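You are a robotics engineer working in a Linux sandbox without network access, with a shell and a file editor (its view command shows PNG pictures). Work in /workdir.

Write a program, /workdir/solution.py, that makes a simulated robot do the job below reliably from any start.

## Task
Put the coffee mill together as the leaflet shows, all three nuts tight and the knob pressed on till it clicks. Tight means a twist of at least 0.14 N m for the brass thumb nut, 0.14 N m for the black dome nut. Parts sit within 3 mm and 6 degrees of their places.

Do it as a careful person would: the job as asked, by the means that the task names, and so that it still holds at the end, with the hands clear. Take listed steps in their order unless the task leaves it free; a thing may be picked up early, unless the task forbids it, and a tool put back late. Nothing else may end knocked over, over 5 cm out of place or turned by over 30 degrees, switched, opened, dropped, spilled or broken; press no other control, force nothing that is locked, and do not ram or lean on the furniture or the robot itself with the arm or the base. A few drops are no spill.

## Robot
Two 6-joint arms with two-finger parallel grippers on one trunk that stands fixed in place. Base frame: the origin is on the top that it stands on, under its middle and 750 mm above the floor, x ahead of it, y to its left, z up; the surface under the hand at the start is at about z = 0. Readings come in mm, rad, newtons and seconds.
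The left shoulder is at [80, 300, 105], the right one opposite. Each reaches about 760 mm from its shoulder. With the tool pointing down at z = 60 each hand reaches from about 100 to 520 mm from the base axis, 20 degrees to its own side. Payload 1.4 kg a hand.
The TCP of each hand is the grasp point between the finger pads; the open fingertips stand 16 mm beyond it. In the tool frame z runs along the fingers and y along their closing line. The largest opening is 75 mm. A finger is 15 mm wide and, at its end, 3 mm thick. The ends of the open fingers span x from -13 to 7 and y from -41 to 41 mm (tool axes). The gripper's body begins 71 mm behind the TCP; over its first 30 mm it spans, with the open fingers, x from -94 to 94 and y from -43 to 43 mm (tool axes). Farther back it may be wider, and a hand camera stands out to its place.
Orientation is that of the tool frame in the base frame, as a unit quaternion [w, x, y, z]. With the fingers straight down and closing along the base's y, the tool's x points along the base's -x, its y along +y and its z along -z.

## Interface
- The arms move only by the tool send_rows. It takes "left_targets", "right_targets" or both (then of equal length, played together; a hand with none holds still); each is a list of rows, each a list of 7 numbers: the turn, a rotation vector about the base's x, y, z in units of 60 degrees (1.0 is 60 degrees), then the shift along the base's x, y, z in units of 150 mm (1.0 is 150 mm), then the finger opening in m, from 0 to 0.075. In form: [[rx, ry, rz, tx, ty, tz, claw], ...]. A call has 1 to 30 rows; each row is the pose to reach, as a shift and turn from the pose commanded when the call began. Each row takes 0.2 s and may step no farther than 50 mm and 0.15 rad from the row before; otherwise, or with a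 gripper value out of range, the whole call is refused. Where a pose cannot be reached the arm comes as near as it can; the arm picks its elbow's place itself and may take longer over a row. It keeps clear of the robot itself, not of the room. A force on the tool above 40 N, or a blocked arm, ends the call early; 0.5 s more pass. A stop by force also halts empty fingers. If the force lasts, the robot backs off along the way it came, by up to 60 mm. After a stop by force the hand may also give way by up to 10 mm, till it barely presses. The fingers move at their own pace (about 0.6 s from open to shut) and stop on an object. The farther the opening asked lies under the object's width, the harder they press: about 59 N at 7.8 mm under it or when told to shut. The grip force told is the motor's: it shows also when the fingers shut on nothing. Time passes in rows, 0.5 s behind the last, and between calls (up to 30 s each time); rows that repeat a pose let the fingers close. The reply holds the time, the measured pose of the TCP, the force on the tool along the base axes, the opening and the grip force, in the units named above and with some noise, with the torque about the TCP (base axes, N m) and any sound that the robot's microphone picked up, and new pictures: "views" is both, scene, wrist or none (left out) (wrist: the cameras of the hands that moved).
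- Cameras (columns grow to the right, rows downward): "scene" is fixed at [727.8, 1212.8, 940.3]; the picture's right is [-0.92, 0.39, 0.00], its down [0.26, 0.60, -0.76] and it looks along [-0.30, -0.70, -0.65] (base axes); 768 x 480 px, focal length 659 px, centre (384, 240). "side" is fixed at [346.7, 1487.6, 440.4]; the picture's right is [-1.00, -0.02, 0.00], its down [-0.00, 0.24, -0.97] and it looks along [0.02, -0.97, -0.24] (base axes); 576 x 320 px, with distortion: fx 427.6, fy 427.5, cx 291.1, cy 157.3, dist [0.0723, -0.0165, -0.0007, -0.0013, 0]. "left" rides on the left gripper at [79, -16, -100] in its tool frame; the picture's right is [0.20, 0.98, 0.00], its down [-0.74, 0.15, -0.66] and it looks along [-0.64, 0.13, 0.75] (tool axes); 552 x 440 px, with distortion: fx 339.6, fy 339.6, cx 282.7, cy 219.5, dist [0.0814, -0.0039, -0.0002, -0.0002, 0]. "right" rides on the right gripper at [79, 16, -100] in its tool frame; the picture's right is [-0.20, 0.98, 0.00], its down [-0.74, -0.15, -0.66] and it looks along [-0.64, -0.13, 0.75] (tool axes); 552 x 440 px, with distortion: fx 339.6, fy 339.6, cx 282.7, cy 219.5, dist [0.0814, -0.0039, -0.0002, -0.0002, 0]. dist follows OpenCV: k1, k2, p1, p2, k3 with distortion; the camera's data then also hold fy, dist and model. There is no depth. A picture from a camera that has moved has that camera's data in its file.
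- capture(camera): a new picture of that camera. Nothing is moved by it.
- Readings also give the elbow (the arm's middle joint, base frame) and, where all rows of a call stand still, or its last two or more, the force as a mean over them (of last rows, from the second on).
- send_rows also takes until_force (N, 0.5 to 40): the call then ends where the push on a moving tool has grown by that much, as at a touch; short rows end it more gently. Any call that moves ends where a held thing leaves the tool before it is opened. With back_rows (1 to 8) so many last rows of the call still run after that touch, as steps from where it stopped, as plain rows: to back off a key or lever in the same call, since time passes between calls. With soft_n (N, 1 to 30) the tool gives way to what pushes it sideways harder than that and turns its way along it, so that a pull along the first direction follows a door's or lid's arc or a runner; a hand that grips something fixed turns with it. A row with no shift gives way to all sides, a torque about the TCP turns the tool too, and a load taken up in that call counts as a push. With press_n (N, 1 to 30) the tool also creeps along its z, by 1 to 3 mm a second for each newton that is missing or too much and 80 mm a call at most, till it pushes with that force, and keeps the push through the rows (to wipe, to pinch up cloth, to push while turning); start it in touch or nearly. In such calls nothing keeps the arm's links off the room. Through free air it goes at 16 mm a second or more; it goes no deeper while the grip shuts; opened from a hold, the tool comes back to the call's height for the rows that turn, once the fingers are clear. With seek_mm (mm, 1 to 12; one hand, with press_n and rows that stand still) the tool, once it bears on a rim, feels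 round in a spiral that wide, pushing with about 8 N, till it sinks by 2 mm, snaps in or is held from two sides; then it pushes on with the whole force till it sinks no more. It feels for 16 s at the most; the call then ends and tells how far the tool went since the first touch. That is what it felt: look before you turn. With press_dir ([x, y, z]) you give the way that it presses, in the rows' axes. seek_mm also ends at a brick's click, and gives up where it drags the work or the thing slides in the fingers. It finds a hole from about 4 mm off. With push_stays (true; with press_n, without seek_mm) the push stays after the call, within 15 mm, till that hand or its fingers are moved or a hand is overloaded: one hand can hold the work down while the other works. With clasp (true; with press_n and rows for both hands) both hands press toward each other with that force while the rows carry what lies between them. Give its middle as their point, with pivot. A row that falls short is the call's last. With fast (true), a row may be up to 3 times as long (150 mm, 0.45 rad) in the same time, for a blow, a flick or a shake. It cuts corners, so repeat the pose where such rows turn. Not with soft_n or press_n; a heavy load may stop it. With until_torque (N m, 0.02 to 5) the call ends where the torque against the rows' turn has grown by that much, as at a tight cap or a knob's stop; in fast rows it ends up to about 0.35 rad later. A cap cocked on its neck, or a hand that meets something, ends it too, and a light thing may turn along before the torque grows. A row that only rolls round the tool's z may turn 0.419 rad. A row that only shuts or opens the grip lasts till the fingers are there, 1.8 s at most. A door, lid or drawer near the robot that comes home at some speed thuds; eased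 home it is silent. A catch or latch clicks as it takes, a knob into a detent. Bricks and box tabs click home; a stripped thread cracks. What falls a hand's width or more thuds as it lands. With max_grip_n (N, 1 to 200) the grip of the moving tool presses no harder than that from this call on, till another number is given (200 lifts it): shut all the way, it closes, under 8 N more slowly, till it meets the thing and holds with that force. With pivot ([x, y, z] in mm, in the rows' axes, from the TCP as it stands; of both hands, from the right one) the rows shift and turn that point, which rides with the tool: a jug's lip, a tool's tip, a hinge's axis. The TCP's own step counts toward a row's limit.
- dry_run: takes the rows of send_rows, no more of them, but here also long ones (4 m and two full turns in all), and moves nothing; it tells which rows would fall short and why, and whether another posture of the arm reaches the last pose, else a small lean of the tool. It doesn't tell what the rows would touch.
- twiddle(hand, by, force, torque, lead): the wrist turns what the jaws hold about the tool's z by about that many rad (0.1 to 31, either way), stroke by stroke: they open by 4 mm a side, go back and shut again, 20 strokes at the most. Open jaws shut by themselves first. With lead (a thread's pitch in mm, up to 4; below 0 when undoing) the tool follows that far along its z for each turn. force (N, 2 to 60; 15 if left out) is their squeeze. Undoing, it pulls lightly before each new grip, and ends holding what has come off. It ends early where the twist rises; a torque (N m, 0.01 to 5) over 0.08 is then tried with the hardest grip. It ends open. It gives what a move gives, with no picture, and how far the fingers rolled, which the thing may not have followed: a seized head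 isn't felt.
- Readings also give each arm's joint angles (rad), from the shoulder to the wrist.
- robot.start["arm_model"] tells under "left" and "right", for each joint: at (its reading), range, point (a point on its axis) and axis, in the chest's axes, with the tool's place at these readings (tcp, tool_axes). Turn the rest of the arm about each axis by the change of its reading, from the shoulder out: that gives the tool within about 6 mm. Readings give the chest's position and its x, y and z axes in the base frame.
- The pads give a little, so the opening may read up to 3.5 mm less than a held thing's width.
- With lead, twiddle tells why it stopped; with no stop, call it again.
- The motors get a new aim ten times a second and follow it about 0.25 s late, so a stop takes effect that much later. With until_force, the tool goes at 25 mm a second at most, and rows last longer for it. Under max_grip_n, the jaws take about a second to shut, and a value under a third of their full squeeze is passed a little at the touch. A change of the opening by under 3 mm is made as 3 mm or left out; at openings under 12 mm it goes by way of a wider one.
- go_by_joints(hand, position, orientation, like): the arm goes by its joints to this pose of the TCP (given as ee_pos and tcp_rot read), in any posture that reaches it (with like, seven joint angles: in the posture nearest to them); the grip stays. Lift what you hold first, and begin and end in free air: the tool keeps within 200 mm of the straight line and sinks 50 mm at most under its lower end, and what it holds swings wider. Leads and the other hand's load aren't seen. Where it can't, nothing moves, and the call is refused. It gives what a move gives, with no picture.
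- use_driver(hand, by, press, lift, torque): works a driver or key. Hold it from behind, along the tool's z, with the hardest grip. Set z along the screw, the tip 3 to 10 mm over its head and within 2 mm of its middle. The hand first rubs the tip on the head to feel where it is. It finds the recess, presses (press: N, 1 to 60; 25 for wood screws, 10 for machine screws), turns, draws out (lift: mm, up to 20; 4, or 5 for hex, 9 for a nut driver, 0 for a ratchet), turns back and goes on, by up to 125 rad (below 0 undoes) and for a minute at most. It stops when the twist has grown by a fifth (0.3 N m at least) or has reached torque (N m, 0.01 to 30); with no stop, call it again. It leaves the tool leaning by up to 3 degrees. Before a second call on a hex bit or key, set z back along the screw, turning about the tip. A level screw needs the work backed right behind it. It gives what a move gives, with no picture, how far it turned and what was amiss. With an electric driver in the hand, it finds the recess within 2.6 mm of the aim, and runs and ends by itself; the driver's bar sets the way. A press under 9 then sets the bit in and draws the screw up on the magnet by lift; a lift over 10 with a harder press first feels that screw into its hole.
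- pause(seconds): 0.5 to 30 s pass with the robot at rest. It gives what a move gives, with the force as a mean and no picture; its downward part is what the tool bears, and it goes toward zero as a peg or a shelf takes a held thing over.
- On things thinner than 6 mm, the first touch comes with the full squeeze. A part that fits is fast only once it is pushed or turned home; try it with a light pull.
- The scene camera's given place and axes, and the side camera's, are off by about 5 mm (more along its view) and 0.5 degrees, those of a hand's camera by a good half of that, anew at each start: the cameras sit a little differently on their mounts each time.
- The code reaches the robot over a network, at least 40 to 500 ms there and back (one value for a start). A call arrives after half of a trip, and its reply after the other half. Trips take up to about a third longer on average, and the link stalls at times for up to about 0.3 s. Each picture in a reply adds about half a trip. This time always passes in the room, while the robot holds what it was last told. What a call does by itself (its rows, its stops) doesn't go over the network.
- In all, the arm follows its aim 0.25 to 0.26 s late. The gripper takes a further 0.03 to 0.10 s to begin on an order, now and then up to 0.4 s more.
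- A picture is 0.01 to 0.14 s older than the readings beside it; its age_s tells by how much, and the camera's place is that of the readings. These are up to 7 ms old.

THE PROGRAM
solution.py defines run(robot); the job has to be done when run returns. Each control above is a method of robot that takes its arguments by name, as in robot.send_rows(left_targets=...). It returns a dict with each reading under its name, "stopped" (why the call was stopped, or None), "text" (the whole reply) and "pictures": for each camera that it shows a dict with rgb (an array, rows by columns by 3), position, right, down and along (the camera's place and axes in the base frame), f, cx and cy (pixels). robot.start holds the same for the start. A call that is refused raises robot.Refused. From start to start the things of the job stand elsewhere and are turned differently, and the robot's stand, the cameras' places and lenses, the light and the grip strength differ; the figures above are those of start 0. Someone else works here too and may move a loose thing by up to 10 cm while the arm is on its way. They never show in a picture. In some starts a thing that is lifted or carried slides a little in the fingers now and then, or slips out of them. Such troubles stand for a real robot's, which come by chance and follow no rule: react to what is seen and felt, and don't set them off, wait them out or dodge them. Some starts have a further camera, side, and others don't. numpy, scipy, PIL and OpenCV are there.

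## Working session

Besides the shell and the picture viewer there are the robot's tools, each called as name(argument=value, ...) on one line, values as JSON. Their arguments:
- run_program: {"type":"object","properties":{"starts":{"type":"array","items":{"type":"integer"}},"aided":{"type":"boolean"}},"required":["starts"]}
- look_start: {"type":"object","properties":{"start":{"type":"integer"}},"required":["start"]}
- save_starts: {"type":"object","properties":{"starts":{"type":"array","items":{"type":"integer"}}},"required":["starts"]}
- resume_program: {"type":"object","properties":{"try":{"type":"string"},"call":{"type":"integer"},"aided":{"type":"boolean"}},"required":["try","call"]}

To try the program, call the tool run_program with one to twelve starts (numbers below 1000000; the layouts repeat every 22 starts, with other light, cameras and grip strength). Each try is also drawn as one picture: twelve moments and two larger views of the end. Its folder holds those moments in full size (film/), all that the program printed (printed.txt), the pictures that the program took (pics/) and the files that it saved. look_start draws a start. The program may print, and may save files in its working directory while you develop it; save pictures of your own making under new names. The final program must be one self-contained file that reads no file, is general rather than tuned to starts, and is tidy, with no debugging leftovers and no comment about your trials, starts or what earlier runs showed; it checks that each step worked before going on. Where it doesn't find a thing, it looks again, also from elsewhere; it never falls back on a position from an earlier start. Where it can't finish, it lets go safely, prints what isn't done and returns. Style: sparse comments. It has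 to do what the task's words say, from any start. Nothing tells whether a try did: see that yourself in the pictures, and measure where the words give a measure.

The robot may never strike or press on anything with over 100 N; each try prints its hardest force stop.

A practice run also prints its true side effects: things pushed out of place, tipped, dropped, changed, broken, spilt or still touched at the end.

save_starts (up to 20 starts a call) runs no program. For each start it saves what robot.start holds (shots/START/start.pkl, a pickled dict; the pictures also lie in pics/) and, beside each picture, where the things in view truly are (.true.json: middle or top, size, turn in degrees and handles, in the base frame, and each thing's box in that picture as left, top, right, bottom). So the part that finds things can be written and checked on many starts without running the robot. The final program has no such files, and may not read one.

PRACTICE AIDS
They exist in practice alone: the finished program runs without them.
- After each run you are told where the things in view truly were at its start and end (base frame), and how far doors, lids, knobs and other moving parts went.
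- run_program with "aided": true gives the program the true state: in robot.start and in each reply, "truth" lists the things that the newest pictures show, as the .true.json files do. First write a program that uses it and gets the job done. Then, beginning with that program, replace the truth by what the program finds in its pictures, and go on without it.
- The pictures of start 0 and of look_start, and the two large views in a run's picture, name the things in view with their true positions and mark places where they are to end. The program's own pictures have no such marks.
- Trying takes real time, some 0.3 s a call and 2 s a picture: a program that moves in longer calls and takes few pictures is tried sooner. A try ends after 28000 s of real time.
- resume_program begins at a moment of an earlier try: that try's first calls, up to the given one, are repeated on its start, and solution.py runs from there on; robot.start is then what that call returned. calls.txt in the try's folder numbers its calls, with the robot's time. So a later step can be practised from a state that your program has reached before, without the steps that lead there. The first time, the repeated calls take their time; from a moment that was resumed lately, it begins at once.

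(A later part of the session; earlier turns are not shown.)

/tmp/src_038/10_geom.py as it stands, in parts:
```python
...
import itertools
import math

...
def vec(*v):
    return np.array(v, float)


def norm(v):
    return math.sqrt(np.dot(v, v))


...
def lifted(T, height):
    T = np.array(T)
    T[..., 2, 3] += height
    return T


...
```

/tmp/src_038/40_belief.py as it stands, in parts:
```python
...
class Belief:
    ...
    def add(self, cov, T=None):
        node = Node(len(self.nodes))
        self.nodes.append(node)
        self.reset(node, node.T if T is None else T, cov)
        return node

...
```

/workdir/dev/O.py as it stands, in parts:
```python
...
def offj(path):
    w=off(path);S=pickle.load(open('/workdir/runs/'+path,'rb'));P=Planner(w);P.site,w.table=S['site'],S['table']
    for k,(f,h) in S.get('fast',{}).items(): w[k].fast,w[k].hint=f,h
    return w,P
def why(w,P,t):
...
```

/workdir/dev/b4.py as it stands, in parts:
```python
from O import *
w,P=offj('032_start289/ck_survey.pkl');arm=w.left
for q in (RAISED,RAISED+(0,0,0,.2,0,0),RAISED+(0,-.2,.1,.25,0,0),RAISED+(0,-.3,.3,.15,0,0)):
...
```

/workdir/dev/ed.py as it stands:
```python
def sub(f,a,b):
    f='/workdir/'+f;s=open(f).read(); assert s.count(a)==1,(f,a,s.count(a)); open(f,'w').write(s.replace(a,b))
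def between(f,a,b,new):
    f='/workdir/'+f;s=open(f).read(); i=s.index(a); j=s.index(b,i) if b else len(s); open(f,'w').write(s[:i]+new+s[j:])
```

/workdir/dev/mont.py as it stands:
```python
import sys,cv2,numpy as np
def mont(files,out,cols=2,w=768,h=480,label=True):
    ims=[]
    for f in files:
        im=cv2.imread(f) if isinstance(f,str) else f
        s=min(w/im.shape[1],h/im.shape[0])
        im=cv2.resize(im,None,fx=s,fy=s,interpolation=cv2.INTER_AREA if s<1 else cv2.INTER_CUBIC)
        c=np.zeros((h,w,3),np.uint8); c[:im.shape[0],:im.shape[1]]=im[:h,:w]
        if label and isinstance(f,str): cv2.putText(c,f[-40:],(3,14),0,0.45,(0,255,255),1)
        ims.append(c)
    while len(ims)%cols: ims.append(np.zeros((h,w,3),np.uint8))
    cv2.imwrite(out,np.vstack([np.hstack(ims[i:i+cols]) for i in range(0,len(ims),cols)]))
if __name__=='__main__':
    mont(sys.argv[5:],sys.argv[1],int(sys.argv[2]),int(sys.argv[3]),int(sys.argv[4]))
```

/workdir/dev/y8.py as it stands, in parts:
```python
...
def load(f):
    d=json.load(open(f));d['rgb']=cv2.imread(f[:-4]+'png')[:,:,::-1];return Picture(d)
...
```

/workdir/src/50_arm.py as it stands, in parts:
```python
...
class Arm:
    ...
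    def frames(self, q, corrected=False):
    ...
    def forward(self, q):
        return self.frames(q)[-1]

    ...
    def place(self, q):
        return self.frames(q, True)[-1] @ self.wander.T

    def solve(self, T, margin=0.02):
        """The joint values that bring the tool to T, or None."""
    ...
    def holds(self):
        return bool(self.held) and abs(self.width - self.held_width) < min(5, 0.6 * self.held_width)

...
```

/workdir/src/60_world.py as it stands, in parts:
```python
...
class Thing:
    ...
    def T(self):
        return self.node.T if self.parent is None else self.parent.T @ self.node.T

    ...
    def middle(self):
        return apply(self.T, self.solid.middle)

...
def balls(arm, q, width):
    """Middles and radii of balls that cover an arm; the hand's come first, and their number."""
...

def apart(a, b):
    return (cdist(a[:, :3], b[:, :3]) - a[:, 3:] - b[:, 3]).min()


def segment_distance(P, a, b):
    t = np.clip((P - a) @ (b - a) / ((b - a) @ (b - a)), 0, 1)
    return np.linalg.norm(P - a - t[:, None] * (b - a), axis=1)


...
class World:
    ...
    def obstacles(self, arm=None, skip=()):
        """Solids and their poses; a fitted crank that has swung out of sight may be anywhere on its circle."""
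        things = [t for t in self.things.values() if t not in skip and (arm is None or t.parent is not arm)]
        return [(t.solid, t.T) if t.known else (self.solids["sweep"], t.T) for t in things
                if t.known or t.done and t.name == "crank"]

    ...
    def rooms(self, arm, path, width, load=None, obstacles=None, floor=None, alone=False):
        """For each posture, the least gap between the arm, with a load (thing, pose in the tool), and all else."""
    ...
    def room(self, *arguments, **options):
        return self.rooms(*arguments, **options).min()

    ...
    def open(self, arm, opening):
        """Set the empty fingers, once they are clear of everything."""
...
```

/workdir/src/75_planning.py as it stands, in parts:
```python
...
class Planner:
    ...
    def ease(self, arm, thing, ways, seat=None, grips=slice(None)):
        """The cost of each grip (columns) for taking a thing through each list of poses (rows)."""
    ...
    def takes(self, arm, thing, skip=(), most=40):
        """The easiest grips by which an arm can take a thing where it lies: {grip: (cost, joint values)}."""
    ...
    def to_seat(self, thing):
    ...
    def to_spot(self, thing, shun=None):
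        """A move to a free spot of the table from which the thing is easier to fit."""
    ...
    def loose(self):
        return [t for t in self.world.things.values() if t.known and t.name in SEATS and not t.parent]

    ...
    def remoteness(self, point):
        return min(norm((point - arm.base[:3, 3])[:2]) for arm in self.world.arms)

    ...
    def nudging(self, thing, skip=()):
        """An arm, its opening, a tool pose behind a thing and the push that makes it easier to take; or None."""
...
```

```bash
cd /workdir; sed -i 's/^import math$/import math\nimport re/' src/10_geom.py; cat dev/V.py dev/x10.py dev/F0.py dev/ed.py dev/lg.sh dev/tb.sh dev/pv.py; wc dev/H.py
```

```text
from O import *
import json,re,layouts
def pictures(run):
    """yield call number, camera name, Picture, arms' q"""
    d='/workdir/runs/'+run
    calls=[int(l.split()[0]) for l in open(d+'/calls.txt') if 'capture' in l]
    files=sorted(f for f in os.listdir(d+'/pics') if f.endswith('.png') and not f.startswith('000'))
    files.sort(key=lambda f:int(f.split('_')[0]))
    A=pickle.load(open(d+'/arm.pkl','rb'))
    for n,f in zip(calls,files):
        j=json.load(open(d+'/pics/'+f[:-3]+'json'));j['rgb']=cv2.imread(d+'/pics/'+f)[:,:,::-1]
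        qs={a[1]:a[5] for a in A if a[0]<=n}
        yield n,f.split('_')[1][:-4],Picture(j),qs
def complete(w,layout):
    for x in layouts.LAY[layout]:
        n=TRUE.get(x['name'])
        if n in w.things and not w[n].known: w[n].put(shifted(true_pose(x,w[n].solid),(6,0,0)),spread(5,3))
def setq(w,qs):
    for a in w.arms: a.q=a.visited=qs.get(a.name,a.q);a.width=75
advance0=Job.advance
def advance(s):
    w=s.world
    if not hasattr(s,'ck0'): s.ck0=1;ck(w,'survey',s)
    n=next((n for n in ('body',*SEATS) if not w[n].done),'end');r=advance0(s);ck(w,n,s);return r
Job.advance=advance
def attempt(s,action):
    import traceback
    try: action();return True
    except (Stuck,s.world.robot.Refused) as e:
        P_('!! TROUBLE',repr(e),'call',s.world.robot.n,' '.join(f.name for f in traceback.extract_tb(e.__traceback__) if f.name not in('g','attempt')));print(e);return False
Job.attempt=attempt
def run(robot):
    job=make_job(robot,globals().get('RESUME'))
    try: job.run()
    finally: save_arm()
    P_('crank error',job.crank_error()/DEG);print('t',job.world.robot.last['time_s'])
# ---- stub finder (truth) and tracing
def tr(cls,name,show=lambda s,r,*a,**k:''):
    f=getattr(cls,name)
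    def g(s,*a,**k):
        r=f(s,*a,**k)
        try: x=show(s,r,*a,**k)
        except Exception as e: x='?'+repr(e)
        if x is not None: P_(' ',name,x)
        return r
    setattr(cls,name,g)
def pol(w,T): d=T[:3,3]-w.left.base[:3,3];return '%d/%d/%d'%(math.hypot(*d[:2]),bearing(d)/DEG,yaw_of(T)/DEG)
def mv(m): return m and '%s %s w%.0f lean%.0f q%s'%(m.thing.name,m.arm.name,m.hold.width,math.acos(-m.G[2,2])/DEG,m.arm.solve(m.thing.T@m.G,0))
tr(Planner,'to_seat',lambda s,r,t:mv(r) or 'none '+t.name)
tr(Planner,'to_spot',lambda s,r,t,*a:r and mv(r)+' to '+pol(s.world,r.goal)+' tilt%d'%(tilt_of(r.goal)/DEG) or 'none '+t.name)
tr(Planner,'choose_site',lambda s,r:(r,pol(s.world,s.world['body'].T),pol(s.world,s.site)))
tr(Job,'take',lambda s,r,m:(r,m.thing.name,m.arm.width,'level %.1f/%.1f'%(min(apply(inv(m.hold.frame)@inv(m.thing.T)@m.arm.T,[(-5.4,0,TIP),(5.9,0,TIP)])[:,2]),m.hold.level),'call',s.world.robot.n,'t',s.world.robot.last['time_s'],versus(s.world,m.thing.name)))
tr(Planner,'nudging',lambda s,r,t,*a:r and (t.name,pol(s.world,t.T),r[0].name,r[1],'lean',math.acos(-r[2][2,2])/DEG,r[2][:3,3],r[3]))
tr(Job,'put',lambda s,r,m:(m.thing.name,f6(twist(m.goal,m.thing.T)).round(1),versus(s.world,m.thing.name)))
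tr(Job,'seated',lambda s,r,a,t,*k:(r,t.name,t.node.T[:3,3]-SEATS[t.name].place,'tilt %.1f'%(tilt_of(t.node.T)/DEG),versus(s.world,t.name)))
tr(Fitting,'sink',lambda s,r,h:'%.1f %s F%s'%(h,f6(s.offset()).round(1),s.arm.force))
tr(Fitting,'peck',lambda s,r,g:(g,r,f6(s.offset()).round(1)))
tr(Fitting,'press',lambda s,r:(s.snapped(),f6(s.offset()).round(1)))
tr(Turning,'stroke',lambda s,r,a,b,f,*k,**kk:'%d>%d at %d f%s %s tq %.2f h%.1f w%.1f'%(a/DEG,b/DEG,s.at/DEG,f,r,s.arm.torque[2],s.height,s.arm.width))
tr(Fitting,'rub',lambda s,r,g,*a:(g,r,f6(s.offset()).round(1)))
tr(Turning,'tighten',lambda s,r:(r,s.thing.name,s.arm.name,s.G[2,2]))
def truth_of(w,t,m):
    c=[x for x in w.robot.truth or [] if TRUE.get(x['name'])==t.kind];x=min(c,key=lambda x:norm(x['centre']-m),default=None)
    return x and ((m-x['centre']).round(0),x['yaw'],x['tilt'])
tr(Finder,'note',lambda s,r,t,f,c:(t.name,'worth %.2f'%f.worth,t.middle.round(0),'yaw %.0f tilt %.0f'%(yaw_of(t.T)/DEG,tilt_of(t.T)/DEG),truth_of(s.world,t,t.middle)))
tr(Finder,'inspect',lambda s,r,t,p,*a:None if t.known else ('NOTHING',t.name,p.round(0),truth_of(s.world,t,p),s.world.robot.n))
tr(Finder,'turn',lambda s,r,t,a:a)
tr(Finder,'recognise',lambda s,r,a,t,*k:None if t.known else (t.name,r and round(r.worth,2),s.world.robot.n))
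tr(Finder,'face',lambda s,r,t:('yaw %.0f'%(yaw_of(t.T)/DEG),truth_of(s.world,t,t.middle)))
tr(Finder,'in_seat',lambda s,r,t,st:r and (t.name,t.node.T[:3,3]-st.place,yaw_of(t.node.T)/DEG) or None)
tr(Finder,'follow_up',lambda s,r,v,n:(n,[t.name for t in s.lost()],s.world.robot.n,'real %.0f'%(time.time()-s.world.robot.t0)))
look0=Fitting.look
def look(s,keenly=False,across=False,touch=None):
    a=s.offset();r=look0(s,keenly,across,touch)
    if across: P_('  ACROSS',s.thing.name,r,f6(a).round(1),'->',f6(s.offset()).round(1),s.world.robot.n)
    return r
Fitting.look=look
boards0=View.boards
def boards(s,*a):
    r=boards0(s,*a);P_('  boards',s.arm and s.arm.name,[(round(f.worth,2),f.place[:2,3].round(),round(yaw_of(f.place)/DEG)) for f in r[:2]]);return r
View.boards=boards
tr(Job,'point_crank',lambda s,r:s.crank_error()/DEG)
tr(Job,'swing_crank',lambda s,r,*a:s.crank_error()/DEG)
tr(Thing,'lose',lambda s,r,p:('LOST',s.name,p.round(0)))
def ck(w,name,job):
    S=dict(n=w.robot.n,cov=w.belief.cov,nodes=[(n.T,n.total) for n in w.belief.nodes],site=job.planner.site,table=w.table,fast={k:(t.fast,t.hint) for k,t in w.things.items()},
      things={k:(t.parent and t.parent.name,t.known,t.done,t.slack) for k,t in w.things.items()},
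      arms=[(a.q,a.aim,a.bias,a.visited,a.opening,a.held and a.held.name,(a.held_width,a.load)) for a in w.arms])
    pickle.dump(S,open('ck_%s.pkl'%name.replace(' ',''),'wb'));save_arm(); P_('== CK',name,'call',w.robot.n,'t',w.robot.last['time_s'],'real %.0f'%(time.time()-w.robot.t0))
def make_job(robot,path=None):
    if path:
        w=restore(robot,path);S=pickle.load(open(path,'rb'));job=Job.__new__(Job);job.world=w;job.planner=Planner(w);job.finder=Finder(w);job.planner.site,w.table=S['site'],S['table'];job.undo={};job.troubles=job.pointings=0;job.surveyed=True;w.wake=lambda a:None
        for k,(f,h) in S.get('fast',{}).items(): w[k].fast,w[k].hint=f,h
    else:
        pickle.dump(robot.start,open('start.pkl','wb'));job=Job(Proxy(robot))
    return job
def sub(f,a,b):
    f='/workdir/'+f;s=open(f).read(); assert s.count(a)==1,(f,a,s.count(a)); open(f,'w').write(s.replace(a,b))
def between(f,a,b,new):
    f='/workdir/'+f;s=open(f).read(); i=s.index(a); j=s.index(b,i) if b else len(s); open(f,'w').write(s[:i]+new+s[j:])
#!/bin/bash
# lg.sh run start n [all]
f=runs/$(printf %03d $1)_start$2/log.txt
if [ -n "$4" ]; then sed '/^Traceback/,$d' $f; else sed '/^Traceback/,$d' $f | grep -v "^   see.* s0"; fi | cut -c1-200 | tail -${3:-20}
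sed -n '/^Traceback/,$p' $f | grep -E "^  File|Stuck|Error|Slipped" | sed -E 's/.*in //' | grep -v "^g$" | tr '\n' ' '; echo
#!/bin/bash
# tb.sh run start n-th-trouble lines-before
f=runs/$(printf %03d $1)_start$2/log.txt
grep -v "^   see.* s0" $f | sed -E 's/ *stops so far.*//; s/the commanded pose is now the measured one//; s/np.float64//g; s/approached as far as the arm can: //' | grep -vE "^  #.* w [0-9.]+ [0-9.]+ *$" | awk -v n=$3 '{print} /^!! TROUBLE/{k++; if(k==n) exit}' | tail -${4:-8} | cut -c1-${5:-250}
from V import *
from mont import mont
run=sys.argv[1];a,b=int(sys.argv[2]),int(sys.argv[3]);k=int(sys.argv[4]) if len(sys.argv)>4 else 6
ims=[]
for n,c,pic,qs in pictures(run):
    if a<=n<=b and len(ims)<k:
        im=np.ascontiguousarray((255*(pic.rgb[:,:,::-1]/255.)**.75).astype('uint8')[::(-1 if c!='scene' else 1),::(-1 if c!='scene' else 1)]);cv2.putText(im,str(n),(5,20),0,.7,(0,255,255),2);ims.append(im)
mont(ims,'/workdir/view/a.png',min(3,len(ims)),520,410)
  92  357 5921 dev/H.py
```

```bash
cd /workdir; cat dev/O.py; cat dev/layouts.py | head -20; ls runs | tail -30 | tr '\n' ' '; nproc; free -g | head -2
```

```text
from S import *
os.makedirs('/tmp/off',exist_ok=True);os.chdir('/tmp/off')
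exec(open('/workdir/dev/H.py').read())
P_=print
class Fake:
    Refused=Exception
    def __init__(s,start): s.start=start
    def dry_run(s,**k): return {'text':''}
def off(path):
    path='/workdir/runs/'+path
    st=pickle.load(open(os.path.dirname(path)+'/start.pkl','rb'));return restore(Fake(st),path)
def offj(path):
    w=off(path);S=pickle.load(open('/workdir/runs/'+path,'rb'));P=Planner(w);P.site,w.table=S['site'],S['table']
    for k,(f,h) in S.get('fast',{}).items(): w[k].fast,w[k].hint=f,h
    return w,P
def why(w,P,t):
    import collections
    for arm in w.arms:
        way=[t.T,lifted(t.T,P.rise(t))];cost=P.ease(arm,t,[way])[0];C=collections.Counter()
        for g in np.flatnonzero(np.isfinite(cost)):
            G,op=P.tools[t.kind][g],P.holds[t.kind][g].opening
            path=[arm.solve(T@G,.03) for T in [way[0],lifted(way[0],15),way[1]]]
            if any(q is None for q in path): C['ik']+=1;continue
            base=w.room(arm,path,op,None,[],-2,True)
            each={n:w.room(arm,path,op,None,[(o.solid,o.T)],-2,True) for n,o in w.things.items() if o.known and o is not t}
            n=min(each,key=each.get)
            C[('base',int(base//5*5)) if base<.5 else (n,int(each[n]//5*5)) if each[n]<.5 else 'self' if w.room(arm,path[:2],op,None,[(t.solid,way[0])],-2,True)<-.5 else 'ok']+=1
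        print(arm.name,np.isfinite(cost).sum(),dict(C))
import json,glob,pickle,numpy as np,cv2
L={}
for s in range(40):
    for t in json.load(open(f'/workdir/shots/{s}/pics/000_scene.true.json'))['things']:
        L.setdefault(s%22,{})[(t['name'],tuple(t['centre']))]=t
LAY={k:list(v.values()) for k,v in L.items()}
if __name__=='__main__':
    ims=[]
    S=0.27
    for k in range(22):
        im=np.full((290,380,3),255,np.uint8)
        P=lambda x,y:(int((900-y)*S),int((850-x)*S))
        for b in((60,300),(60,-300)):
            cv2.circle(im,P(*b),int(45*S),(0,0,0),-1);cv2.circle(im,P(*b),int(480*S),(200,200,200),1)
        cv2.circle(im,P(0,0),int(45*S),(120,60,60),-1)
        ab={'coffee mill body':'B','grounds drawer':'D','burr spindle':'S','copper hopper':'H','hopper lid':'L','grind wheel':'W','steel crank':'C','brass thumb nut':'t','black dome nut':'d','crank knob':'K','ring burr':'R'}
        for t in LAY[k]:
            c=np.array(t['centre'][:2]);a=np.radians(t['yaw']);R=np.array([[np.cos(a),-np.sin(a)],[np.sin(a),np.cos(a)]])
            pts=np.array([P(*(c+R@(np.array(t['size'][:2])*u/2))) for u in([1,1],[1,-1],[-1,-1],[-1,1])])
            cv2.polylines(im,[pts],True,(0,0,200) if t['name'] in ab else (150,150,0),1)
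032_start288 032_start289 032_start290 032_start292 032_start293 032_start295 032_start296 032_start297 032_start303 032_start305 032_start307 033_start305 034_start290 035_start266 035_start289 036_start305 037_start290 038_start308 038_start309 038_start311 038_start312 038_start314 038_start317 038_start320 038_start321 038_start323 038_start324 038_start326 038_start328 039_start321 2
               total        used        free      shared  buff/cache   available
Mem:               3           0           3           0           0           3
```

```bash
cd /workdir/dev; cat > n1.py <<'E'
from V import *
import glob,time
seen=set()
for f in sorted(glob.glob('/workdir/runs/03[128]_*/ck_survey.pkl'),reverse=True):
    run=f.split('/')[-2];lay=int(run.split('start')[1])%22
    if lay in seen: continue
    seen.add(lay)
    try: w,P=offj(run+'/ck_survey.pkl')
    except Exception as e: print(run,repr(e));continue
    out=[]
    for t in P.loose()+[w['body']]:
        d=P.remoteness(t.middle)
        if d<260 or norm(t.middle[:2])<200:
            r=[P.takes(a,t,(),12) for a in w.arms]
            out.append('%s d%d %s'%(t.name,d,['%d/%.1f'%(len(x),min([c for c,_ in x.values()],default=0)) for x in r]))
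    print(run,lay,out,flush=True)
E
timeout 550 python n1.py
```

```text
038_start328 20 ["lid d230 ['12/0.1', '12/0.1']", "ring d142 ['12/1.6', '0/0.0']", "wheel d279 ['12/0.1', '12/0.1']"]
038_start326 18 ["wheel d252 ['12/0.1', '12/0.1']", "dome d254 ['12/0.1', '12/0.3']", "body d236 ['12/0.1', '0/0.0']"]
038_start324 16 ["drawer d153 ['12/0.2', '0/0.0']", "lid d153 ['12/0.2', '12/0.2']", "ring d278 ['12/0.1', '12/0.1']", "wheel d169 ['12/0.3', '6/0.6']", "dome d252 ['12/0.1', '12/0.2']"]
038_start323 15 ["drawer d178 ['12/1.4', '0/0.0']", "hopper d184 ['12/0.2', '0/0.0']", "lid d138 ['4/0.4', '12/0.2']", "ring d178 ['0/0.0', '12/0.2']", "body d303 ['12/0.1', '12/0.1']"]
038_start321 13 ["lid d164 ['12/0.2', '12/0.2']", "crank d223 ['12/0.1', '8/0.9']", "ring d232 ['12/0.1', '0/0.0']", "wheel d128 ['0/0.0', '4/0.6']", "dome d291 ['12/0.1', '12/0.1']"]
038_start320 12 ["crank d128 ['12/0.3', '12/0.1']", "dome d141 ['12/1.8', '0/0.0']", "body d241 ['12/0.1', '0/0.0']"]
038_start317 9 ["lid d198 ['12/0.1', '12/0.1']", "crank d149 ['12/0.6', '12/0.4']", "ring d209 ['12/0.1', '12/0.2']", "dome d296 ['12/0.1', '12/0.1']"]
038_start314 6 ["crank d131 ['12/0.6', '12/0.7']", "ring d227 ['12/0.1', '0/0.0']", "dome d292 ['12/0.1', '12/0.1']", "body d173 ['12/0.2', '0/0.0']"]
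038_start312 4 ["crank d255 ['12/0.1', '12/0.3']", "ring d202 ['12/0.4', '0/0.0']", "body d171 ['12/0.3', '0/0.0']"]
038_start311 3 ["lid d273 ['12/0.2', '1/1.5']", "ring d215 ['12/0.1', '12/0.1']", "dome d170 ['12/0.3', '2/0.6']", "nut 1 d180 ['12/0.1', '12/0.2']", "body d231 ['12/0.1', '0/0.0']"]
038_start309 1 ["drawer d197 ['12/0.4', '0/0.0']", "wheel d235 ['12/0.1', '12/0.2']", "dome d97 ['0/0.0', '0/0.0']", "body d230 ['12/0.1', '0/0.0']"]
038_start308 0 ["drawer d225 ['12/0.3', '2/1.0']", "lid d239 ['12/0.2', '12/0.1']", "ring d168 ['10/1.7', '0/0.0']"]
032_start307 21 ["lid d170 ['12/0.1', '12/0.5']", "ring d179 ['12/0.1', '0/0.0']", "wheel d235 ['12/0.1', '12/0.1']", "dome d187 ['12/0.1', '4/0.5']"]
032_start305 19 ["lid d211 ['12/0.1', '12/0.1']", "crank d117 ['0/0.0', '0/0.0']", "ring d264 ['12/0.1', '12/0.1']", "wheel d203 ['12/0.1', '12/0.3']", "dome d202 ['12/0.2', '0/0.0']"]
032_start303 17 ["drawer d243 ['12/0.1', '0/0.0']", "wheel d149 ['12/0.2', '12/0.1']", "dome d257 ['12/0.1', '12/0.1']", "nut 2 d169 ['12/0.1', '0/0.0']", "body d169 ['12/0.3', '0/0.0']"]
032_start297 11 ["lid d292 ['12/0.1', '12/0.1']", "wheel d177 ['12/0.1', '0/0.0']", "body d202 ['12/0.2', '0/0.0']"]
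032_start296 10 ["lid d162 ['12/0.1', '12/0.2']", "crank d242 ['12/0.2', '12/0.3']", "wheel d295 ['10/0.3', '12/0.6']", "dome d283 ['0/0.0', '3/1.0']"]
032_start293 7 ["drawer d250 ['12/0.2', '0/0.0']", "lid d242 ['12/0.1', '12/0.1']", "wheel d303 ['12/0.1', '12/0.1']", "dome d255 ['12/0.1', '12/0.1']", "body d244 ['12/0.1', '0/0.0']"]
032_start288 2 ["lid d275 ['12/0.1', '12/0.1']", "crank d122 ['12/1.1', '0/0.0']", "ring d200 ['12/0.2', '12/0.3']", "wheel d94 ['0/0.0', '0/0.0']"]
031_start278 14 ["drawer d202 ['12/0.1', '0/0.0']", "ring d136 ['12/0.2', '10/0.3']", "wheel d227 ['12/0.1', '12/0.1']", "dome d157 ['12/1.3', '12/0.2']", "nut 1 d236 ['12/0.1', '0/0.0']"]
031_start272 8 ["lid d181 ['12/0.7', '12/0.3']", "ring d203 ['12/0.1', '12/0.5']", "wheel d281 ['12/0.1', '12/0.1']", "dome d295 ['12/0.1', '12/0.1']", "body d172 ['12/0.2', '0/0.0']"]
031_start269 5 ["hopper d164 ['12/0.2', '12/0.5']", "crank d162 ['12/1.8', '12/0.5']", "ring d201 ['12/0.3', '12/0.1']", "wheel d255 ['12/0.1', '12/0.1']", "dome d248 ['0/0.0', '8/0.4']"]
```

```bash
cd /workdir; for r in 038_start309:dome 032_start305:crank 032_start288:wheel; do d=${r%%:*}; n=${r##*:}; echo == $d; grep -E "(to_seat|to_spot|nudging|take|put) .*$n" runs/$d/log.txt | cut -c1-220 | head -8; done
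cd dev; cat > n2.py <<'E'
from V import *
for run,n in (('038_start309','dome'),('032_start305','crank'),('032_start288','wheel')):
    w,P=offj(run+'/ck_survey.pkl');t=w[n];print(run,n,t.middle.round(),w.left.base[:3,3]);why(w,P,t)
    r=P.nudging(t);print(r and (r[0].name,r[1],r[2][:3,3],r[3]))
    print('free of neighbours',[len(P.takes(a,t,P.loose(),12)) for a in w.arms])
E
python n2.py
```

```text
== 038_start309
  to_seat dome left w21 lean24 q[ 0.73 -0.06  2.5   1.13 -0.2   0.59]
  take (False, 'dome', 41.0, 'level 66.7/2.5', 'call', 464, 't', 1101.8, None)
  to_seat dome left w21 lean24 q[ 0.74 -0.07  2.51  1.12 -0.21  0.61]
  take (True, 'dome', 20.6, 'level 3.1/2.5', 'call', 488, 't', 1158.9, None)
== 032_start305
  to_seat none crank
  to_spot crank left w23 lean12 q[ 0.23  0.07  2.28  1.03 -0.   -0.08] to 268/26/-150 tilt0
  take (True, 'crank', 22.1, 'level 3.9/1.0', 'call', 480, 't', 1093.1, None)
  put ('crank', array([-0. ,  1.6,  0. , -0. , -0. , -0.5]), None)
  to_seat crank left w23 lean18 q[ 0.45 -0.03  2.29  0.6   0.09  0.26]
  take (True, 'crank', 22.2, 'level 1.5/1.0', 'call', 503, 't', 1125.1, None)
== 032_start288
  to_seat none wheel
  to_spot none wheel
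  nudging ('wheel', '95/-131/-8', 'left', 0.0, 'lean', 18.00000000000001, array([-24.74, 256.09,  14.78]), array([ 55.17, -95.55,   0.  ]))
  to_seat wheel left w39 lean12 q[-1.99 -0.61  2.66  0.92  0.17  0.73]
  take (False, 'wheel', 59.7, 'level 96.3/1.5', 'call', 482, 't', 1096.6, None)
  to_seat wheel left w39 lean24 q[-2.38  0.07  2.36  1.09  0.19 -0.41]
  take (True, 'wheel', 38.6, 'level 3.2/1.5', 'call', 503, 't', 1119.9, None)
038_start309 dome [157. 312.  10.] [ 60. 300. 105.]
left 140 {('base', -15): 6, ('base', -10): 4, ('base', -5): 2, ('body', -25): 3, ('base', -60): 6, ('base', -30): 9, ('base', -40): 27, ('base', -45): 24, ('base', -50): 2, ('base', -55): 15, ('base', -20): 11, ('base', -25): 7, ('base', -35): 11, 'ik': 1, ('base', -70): 4, ('base', -75): 8}
right 10 {('base', -55): 1, ('base', -45): 2, ('base', -30): 2, ('base', -25): 2, ('base', -20): 2, ('base', -15): 1}
None
free of neighbours [0, 0]
032_start305 crank [171. 339.  12.] [ 60. 300. 105.]
left 111 {('base', -40): 3, ('base', -45): 7, ('body', -20): 4, ('body', -15): 1, ('base', -5): 4, ('base', -20): 4, ('body', -25): 5, ('base', -15): 3, ('base', -30): 4, ('body', -5): 3, ('body', 0): 1, ('base', -65): 15, ('base', -70): 10, ('base', -55): 20, ('base', -60): 15, ('base', -50): 7, ('base', -25): 2, ('base', -10): 3}
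right 4 {'ik': 1, ('base', -75): 1, ('base', -60): 1, ('base', -45): 1}
('left', 0.0, array([166.43, 374.12,  14.78]), array([  28.38, -105.91,    0.  ]))
free of neighbours [0, 0]
032_start288 wheel [ -4. 230.   5.] [ 60. 300. 105.]
left 113 {('base', -55): 11, ('base', -60): 8, ('base', -65): 4, ('base', -70): 4, ('base', -75): 6, ('base', -80): 1, ('base', -85): 1, 'ik': 2, ('base', -45): 17, ('base', -50): 24, ('base', -40): 15, ('base', -30): 7, ('base', -35): 8, ('base', -25): 2, ('base', -20): 1, ('base', -15): 1, ('base', -10): 1}
right 54 {('base', -45): 1, ('base', -85): 4, ('base', -70): 8, ('base', -80): 6, ('base', -90): 3, ('base', -75): 6, ('base', -65): 8, ('base', -55): 3, ('base', -60): 3, ('base', -50): 3, ('base', -40): 4, ('base', -30): 1, ('base', -95): 1, ('base', -35): 3}
None
free of neighbours [0, 0]
```

```bash
cd /workdir; diff /tmp/src_038/60_world.py src/60_world.py; cd dev; cat > n3.py <<'E'
from V import *
def parts(arm,q,width):
    P,r,n=balls(arm,q,width);P,r=P[:n],r[:n]
    post, (shoulder, elbow) = arm.base[:3, 3], (T[:3, 3] for T in arm.frames(q)[1:3])
    foot = np.linalg.norm(np.maximum(np.abs(P - post * (1, 1, 0)) - (0, 77, 43), 0), axis=1)
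    D=np.array([foot - 36, segment_distance(P, post * (1, 1, 0), post) - 55,np.linalg.norm(P - shoulder, axis=1) - 64, segment_distance(P, shoulder, elbow) - 48])-r
    k=D.argmin(1)
    return D.min(1).round(0),k-n,r[k]
for run,q,wd in (('038_start309',[0.74,-0.07,2.51,1.12,-0.21,0.61],41),('032_start305',[0.23,0.07,2.28,1.03,0,-0.08],39),('032_start288',[-1.99,-0.61,2.66,0.92,0.17,0.73],59)):
    w,P=offj(run+'/ck_survey.pkl');print(run,parts(w.left,vec(*q),wd),w.left.place(vec(*q))[:3,3].round())
# all postures really reached
import glob
res=[]
for f in sorted(glob.glob('/workdir/runs/03[128]_*/arm.pkl')):
    run=f.split('/')[-2]
    try: w,P=offj(run+'/ck_survey.pkl')
    except Exception as e: continue
    A=pickle.load(open(f,'rb'));best=(99,)
    for a in A:
        arm=w.left if a[1]=='left' else w.right;q=a[5]
        if norm(arm.forward(q)[:2,3]-arm.base[:2,3])<200:
            D,k,r=parts(arm,q,40)
            if D.min()<best[0]: best=(D.min(),a[0],a[1],D,k,q.round(2))
    if best[0]<12: print(run,best,flush=True)
E
timeout 550 python n3.py
```

```text
83a84,91
> def self_room(arm, q, P, r):
>     """The least gap between some balls and the arm's own foot, column, shoulder and upper arm."""
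>     post, (shoulder, elbow) = arm.base[:3, 3], (T[:3, 3] for T in arm.frames(q)[1:3])
>     foot = np.linalg.norm(np.maximum(np.abs(P - post * (1, 1, 0)) - (0, 77, 43), 0), axis=1)
>     return (np.min([foot - 36, segment_distance(P, post * (1, 1, 0), post) - 55,
>                     np.linalg.norm(P - shoulder, axis=1) - 64, segment_distance(P, shoulder, elbow) - 48], 0) - r).min()
> 
> 
160,161c168
<             own.append((np.minimum(segment_distance(P[:hand], post * (1, 1, 0), post) - 66,
<                                    segment_distance(P[:hand], post, P[-4]) - 48) - r[:hand]).min())
---
>             own.append(self_room(arm, q, P[:hand], r[:hand]))
038_start309 (array([30., 18., -0., 16.]), array([-172, -172,   -8,   -8]), array([ 0.,  0., 19., 19.])) [161. 316.  19.]
032_start305 (array([80., 27.,  0.,  6.]), array([-7, -7, -7, -7]), array([21., 21., 21., 21.])) [214. 337.  16.]
032_start288 (array([-20.,  11., -17.,  -1.]), array([-186,   -8,   -8,   -8]), array([ 0., 19., 19., 19.])) [  5. 199.  18.]
031_start267 (np.float64(9.0), 461, 'left', array([26., 31.,  9., 25.]), array([-52,  -7,  -7,  -7]), array([-1.65, -0.49,  2.5 ,  0.88, -0.28, -0.86]))
031_start269 (np.float64(-2.0), 79, 'left', array([68., 19., -2., 12.]), array([-7, -7, -7, -7]), array([-0.21, -0.43,  2.44,  0.96, -0.12, -0.63]))
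031_start270 (np.float64(8.0), 106, 'left', array([66., 35.,  8., 24.]), array([-284, -284, -276, -276]), array([-0.27, -0.17,  2.18,  1.45,  0.25,  0.76]))
031_start272 (np.float64(-5.0), 270, 'left', array([53., 15., -5.,  0.]), array([-152,   -7,   -7,   -7]), array([-0.96, -0.46,  2.34,  1.08, -0.12, -0.5 ]))
031_start273 (np.float64(-5.0), 1159, 'left', array([20., 23., -5., 11.]), array([-244,  -13,  -13,  -13]), array([-0.31, -0.44,  2.58,  1.2 , -0.31,  1.2 ]))
031_start276 (np.float64(-8.0), 486, 'left', array([25., 15., -8.,  8.]), array([-40,  -7,  -7,  -7]), array([-1.08, -0.39,  2.56,  0.89, -0.15, -0.67]))
031_start278 (np.float64(-2.0), 152, 'left', array([19., 27., -2., 14.]), array([-7, -8, -8, -8]), array([-0.43, -0.64,  2.62,  0.96,  0.22,  0.84]))
031_start281 (np.float64(-2.0), 643, 'left', array([51., 24., -2., 13.]), array([-24, -27, -27, -27]), array([-1.22, -0.35,  2.43,  1.39,  0.54, -1.93]))
031_start283 (np.float64(-7.0), 628, 'left', array([75., 20., -7., -1.]), array([-7, -7, -7, -7]), array([ 0.24,  0.05,  2.29,  1.03, -0.  , -0.09]))
031_start285 (np.float64(7.0), 291, 'left', array([81., 27.,  7., 19.]), array([-124,   -7,   -7,   -7]), array([-0.55, -0.47,  2.36,  1.11, -0.22, -0.79]))
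032_start287 (np.float64(-14.0), 457, 'left', array([ 37.,  14., -14.,   2.]), array([-284, -172, -172, -172]), array([ 0.74, -0.17,  2.4 ,  1.34, -0.2 ,  0.61]))
032_start288 (np.float64(-15.0), 456, 'left', array([ 27.,  13., -15.,   1.]), array([-152, -152,  -52,  -52]), array([-2.8 , -0.33,  2.39,  1.33, -0.11, -1.14]))
032_start289 (np.float64(-3.0), 297, 'left', array([66., 23., -3., 13.]), array([-7, -7, -7, -7]), array([-0.49, -0.23,  2.44,  0.82, -0.07, -0.56]))
032_start290 (np.float64(6.0), 164, 'left', array([36., 23.,  6., 13.]), array([-152,   -7,   -7,   -7]), array([-0.96, -0.53,  2.37,  1.15, -0.17, -0.59]))
032_start295 (np.float64(0.0), 976, 'left', array([23., 28.,  0., 16.]), array([-286, -196, -208, -208]), array([-1.84, -0.65,  2.31,  1.48,  0.21,  1.19]))
032_start296 (np.float64(-7.0), 60, 'left', array([-7., 45., 20., 36.]), array([-152, -152,  -52,  -52]), array([ 1.23, -0.12,  2.27,  1.35,  0.14, -0.74]))
032_start297 (np.float64(7.0), 74, 'left', array([91., 32.,  7., 19.]), array([-7, -7, -7, -7]), array([ 0.56, -0.35,  2.28,  0.97, -0.01,  0.1 ]))
032_start303 (np.float64(-6.0), 649, 'left', array([33., 22., -6.,  8.]), array([-7, -7, -7, -7]), array([ 1.5 , -0.13,  2.33,  0.9 ,  0.01, -0.14]))
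032_start305 (np.float64(-2.0), 529, 'left', array([48., 24., -2., 14.]), array([-7, -7, -7, -7]), array([-2.08, -0.51,  2.54,  0.7 ,  0.1 ,  0.24]))
032_start307 (np.float64(5.0), 175, 'left', array([83., 27.,  5., 18.]), array([-112,   -7,   -7,   -7]), array([-0.55, -0.46,  2.36,  1.11, -0.21, -0.78]))
038_start309 (np.float64(-11.0), 487, 'left', array([ 39.,  17., -11.,   5.]), array([-284, -172, -172, -172]), array([ 0.74, -0.18,  2.41,  1.33, -0.2 ,  0.61]))
038_start311 (np.float64(6.0), 420, 'left', array([32., 30.,  6., 22.]), array([-7, -7, -7, -7]), array([-0.38, -0.34,  2.5 ,  0.78,  0.08,  0.4 ]))
038_start314 (np.float64(-16.0), 519, 'left', array([ 57.,  12., -16.,  -2.]), array([-7, -7, -7, -7]), array([-0.65, -0.13,  2.35,  0.91,  0.04, -0.14]))
038_start317 (np.float64(-1.0), 375, 'left', array([-1., 49., 24., 40.]), array([-110,  -86,  -48,  -48]), array([ 1.11,  0.11,  2.31,  1.45,  0.22, -1.22]))
038_start320 (np.float64(-2.0), 498, 'left', array([30., 21., -2., 14.]), array([-40,  -7,  -7,  -7]), array([-1.14, -0.3 ,  2.51,  0.91, -0.08, -0.62]))
038_start321 (np.float64(-6.0), 468, 'left', array([-6., 52., 28., 26.]), array([-284, -284,   -7,   -7]), array([-1.36,  0.18,  2.26,  1.15, -0.11,  0.23]))
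038_start323 (np.float64(-13.0), 159, 'right', array([ 52.,  14., -13.,   0.]), array([-7, -7, -7, -7]), array([-0.89, -0.16,  2.36,  0.9 , -0.01,  0.18]))
038_start324 (np.float64(-8.0), 188, 'left', array([54., 12., -8.,  4.]), array([-136,   -7,   -7,   -7]), array([-0.89, -0.56,  2.39,  1.02, -0.19, -0.65]))
038_start328 (np.float64(-5.0), 143, 'left', array([39., 16., -5.,  9.]), array([-7, -7, -7, -7]), array([ 0.76, -0.31,  2.46,  0.99,  0.02, -0.66]))
```

```bash
cd /workdir/dev; python - <<'E'
from ed import *
sub('src/60_world.py','[foot - 36,','[foot - 31,')
sub('src/60_world.py','np.linalg.norm(P - shoulder, axis=1) - 64, segment_distance(P, shoulder, elbow) - 48], 0)','segment_distance(P, shoulder, elbow) - 48], 0)')
E
grep -n -A7 "^def self_room" ../src/60_world.py; python n2.py; cat > n4.py <<'E'
from V import *
w,P=offj('038_start321/ck_lid.pkl');t=w['wheel']
for a in w.arms:
    r=P.takes(a,t,(),40);print(a.name,[(round(c,1),p[0].round(2)) for g,(c,p) in sorted(r.items(),key=lambda x:x[1][0])[:4]])
m=P.to_seat(t);print(m and (m.arm.name,m.arm.solve(t.T@m.G)))
m=P.to_spot(t);print(m and (m.arm.name,m.arm.solve(t.T@m.G)))
E
python n4.py
```

```text
84:def self_room(arm, q, P, r):
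85-    """The least gap between some balls and the arm's own foot, column, shoulder and upper arm."""
86-    post, (shoulder, elbow) = arm.base[:3, 3], (T[:3, 3] for T in arm.frames(q)[1:3])
87-    foot = np.linalg.norm(np.maximum(np.abs(P - post * (1, 1, 0)) - (0, 77, 43), 0), axis=1)
88-    return (np.min([foot - 31, segment_distance(P, post * (1, 1, 0), post) - 55,
89-                    segment_distance(P, shoulder, elbow) - 48], 0) - r).min()
90-
91-
038_start309 dome [157. 312.  10.] [ 60. 300. 105.]
left 140 {('base', -15): 11, ('base', -10): 12, ('base', -5): 10, ('body', -25): 6, ('base', -40): 14, ('base', -20): 20, ('base', -30): 22, ('base', -35): 4, ('body', -30): 1, ('base', 0): 1, ('base', -25): 21, ('base', -45): 5, 'ik': 1, ('base', -55): 6, ('base', -60): 5, ('base', -50): 1}
right 10 {('base', -55): 1, ('base', -45): 2, ('base', -30): 2, ('base', -25): 2, ('base', -20): 2, ('base', -15): 1}
None
free of neighbours [0, 0]
032_start305 crank [171. 339.  12.] [ 60. 300. 105.]
left 111 {('base', -25): 5, ('base', -30): 10, ('body', -20): 4, ('body', -15): 1, ('body', -10): 2, ('base', -10): 4, ('body', -25): 5, ('base', -5): 2, ('base', -15): 3, ('body', -5): 3, ('body', 0): 1, 'ok': 2, ('base', -50): 10, ('base', -55): 7, ('base', -40): 25, ('base', -45): 15, ('base', -35): 6, ('base', -20): 3, ('base', 0): 1, ('base', -60): 2}
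right 4 {'ik': 1, ('base', -75): 1, ('base', -60): 1, ('base', -45): 1}
('left', 0.0, array([153.34, 327.92,  14.78]), array([87.  , 50.23,  0.  ]))
free of neighbours [2, 0]
032_start288 wheel [ -4. 230.   5.] [ 60. 300. 105.]
left 113 {('base', -40): 11, ('base', -45): 9, ('base', -55): 5, ('base', -60): 5, ('base', -70): 1, ('base', -65): 1, ('base', -50): 2, 'ik': 2, ('base', -30): 27, ('base', -35): 28, ('base', -25): 12, ('base', -15): 3, ('base', -20): 6, ('base', -10): 1}
right 54 {('base', -45): 1, ('base', -85): 4, ('base', -70): 8, ('base', -80): 6, ('base', -90): 3, ('base', -75): 6, ('base', -65): 8, ('base', -55): 3, ('base', -60): 3, ('base', -50): 3, ('base', -40): 4, ('base', -30): 1, ('base', -95): 1, ('base', -35): 3}
('left', 0.0, array([-24.43, 257.1 ,  14.78]), array([ 55.13, -95.49,   0.  ]))
free of neighbours [0, 0]
left [(np.float64(4.0), array([-1.41, -0.06,  2.38,  1.03, -0.04,  0.3 ])), (np.float64(4.0), array([-1.38,  0.05,  2.32,  1.08, -0.07,  0.26])), (np.float64(4.1), array([-1.36,  0.16,  2.26,  1.14, -0.09,  0.23])), (np.float64(4.2), array([-1.35,  0.27,  2.2 ,  1.19, -0.11,  0.2 ]))]
right [(np.float64(0.6), array([ 1.41,  0.77,  1.23,  1.11,  0.23, -1.72])), (np.float64(0.6), array([1.43, 0.49, 1.74, 0.4 , 0.58, 0.73])), (np.float64(0.7), array([ 1.38,  0.77,  1.26,  1.08,  0.33, -1.69])), (np.float64(0.7), array([1.44, 0.62, 1.47, 0.77, 0.6 , 1.05]))]
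('right', array([1.44, 0.62, 1.47, 0.77, 0.6 , 1.05]))
('right', array([ 1.41,  0.77,  1.23,  1.11,  0.23, -1.72]))
```

```bash
cd /workdir/dev; python - <<'E'
from ed import *
between('src/60_world.py','    return (np.min([foot - 31','\n\n\ndef apart','''    column, upper_arm = segment_distance(P, post * (1, 1, 0), post), segment_distance(P, shoulder, elbow)
    return (np.min([foot - 31, column - 55, upper_arm - 42], 0) - r).min()''')
sub('src/60_world.py',"own foot, column, shoulder and upper arm","own foot, column and upper arm")
E
python n2.py | cut -c1-400; cat > n5.py <<'E'
from V import *
w,P=offj('038_start309/ck_survey.pkl');t=w['dome'];arm=w.left
way=[t.T,lifted(t.T,45)];cost=P.ease(arm,t,[way])[0];R=[]
for g in np.flatnonzero(np.isfinite(cost)):
    G,op=P.tools[t.kind][g],P.holds[t.kind][g].opening
    path=[arm.solve(T@G,.03) for T in [way[0],lifted(way[0],15),way[1]]]
    if any(q is None for q in path): continue
    R.append((w.room(arm,path,op,None,[],-2,True),w.rooms(arm,path,op,None,[],-2,True).round(),w.room(arm,path,op,None,w.obstacles(skip=[t]),-2,True),path[0].round(2)))
for r in sorted(R,key=lambda r:-r[0])[:8]: print(r)
E
python n5.py
```

```text
038_start309 dome [157. 312.  10.] [ 60. 300. 105.]
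left 140 {('base', -10): 11, ('base', -5): 11, ('body', -25): 9, ('base', -35): 13, ('base', -15): 28, ('base', -20): 15, ('base', -25): 19, ('base', -30): 5, ('body', -30): 2, ('body', -20): 1, ('base', 0): 2, ('base', -45): 2, ('base', -40): 3, 'ik': 1, ('base', -50): 9, ('base', -55): 3, ('spindle', -25): 2, ('spindle', -30): 2, ('spindle', -20): 1, ('spindle', -15): 1}
right 10 {('base', -55): 1, ('base', -45): 2, ('base', -30): 2, ('base', -25): 2, ('base', -20): 2, ('base', -15): 1}
None
free of neighbours [0, 0]
032_start305 crank [171. 339.  12.] [ 60. 300. 105.]
left 111 {('base', -20): 9, ('base', -25): 6, ('body', -20): 4, ('body', -15): 2, ('body', -10): 2, ('base', -5): 4, ('body', -25): 5, 'ok': 4, ('base', -10): 3, ('body', -5): 3, ('body', 0): 1, ('base', -45): 11, ('base', -50): 5, ('base', -35): 26, ('base', -40): 13, ('base', -30): 8, ('base', -15): 3, ('base', -60): 2}
right 4 {'ik': 1, ('base', -75): 1, ('base', -60): 1, ('base', -45): 1}
('left', 0.0, array([152.64, 327.68,  14.87]), array([87.  , 50.23,  0.  ]))
free of neighbours [4, 0]
032_start288 wheel [ -4. 230.   5.] [ 60. 300. 105.]
left 113 {('base', -35): 19, ('base', -40): 10, ('base', -50): 7, ('base', -55): 2, ('base', -60): 4, ('base', -45): 1, 'ik': 2, ('base', -25): 29, ('base', -30): 23, ('base', -15): 4, ('base', -20): 7, ('base', -10): 4, ('base', -5): 1}
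right 54 {('base', -45): 1, ('base', -85): 4, ('base', -70): 8, ('base', -80): 6, ('base', -90): 3, ('base', -75): 6, ('base', -65): 8, ('base', -55): 3, ('base', -60): 3, ('base', -50): 3, ('base', -40): 4, ('base', -30): 1, ('base', -95): 1, ('base', -35): 3}
('left', 0.0, array([-27.94, 264.57,  14.87]), array([  59.13, -102.42,    0.  ]))
free of neighbours [0, 0]
(np.float64(4.807003687212209), array([5., 8., 7.]), np.float64(-13.243338108062744), array([-0.42, -0.19,  2.56,  1.1 ,  0.19, -0.55]))
(np.float64(4.785618259977353), array([ 5., 10.,  5.]), np.float64(-27.92363405227661), array([-0.67, -0.04,  2.55,  1.12,  0.32, -0.53]))
(np.float64(4.775209452027985), array([ 5., 10.,  6.]), np.float64(-25.591674327850342), array([ 0.68, -0.19,  2.55,  1.1 , -0.16,  0.66]))
(np.float64(4.759844316166946), array([ 5., 15., 10.]), np.float64(-25.134584426879883), array([ 0.73, -0.07,  2.51,  1.12, -0.2 ,  0.6 ]))
(np.float64(4.750236340163191), array([ 5., 20., 20.]), np.float64(-23.980467319488525), array([ 0.62,  0.11,  2.41,  1.17, -0.18,  0.43]))
(np.float64(4.746081328532641), array([5., 6., 6.]), np.float64(-21.356183767318726), array([ 0.35,  0.3 ,  2.27,  1.26, -0.08,  0.2 ]))
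(np.float64(4.74202211137364), array([ 5., 18., 14.]), np.float64(-24.46863603591919), array([ 0.77,  0.05,  2.47,  1.15, -0.23,  0.54]))
(np.float64(4.7382782923462425), array([ 5., 15., 15.]), np.float64(-23.191091537475586), array([ 0.5 ,  0.27,  2.31,  1.24, -0.14,  0.3 ]))
```

```bash
cd /workdir/dev; python pv.py 038_start312 52 58 3; grep -nE "face|turn|note +\('body" ../runs/038_start312/log.txt | head
```

```text
4:  note ('body', 'worth 0.71', array([229., 356.,  46.]), 'yaw -75 tilt 0', None)
56:  turn 3.141592653589793
57:  face ('yaw 102', None)
```

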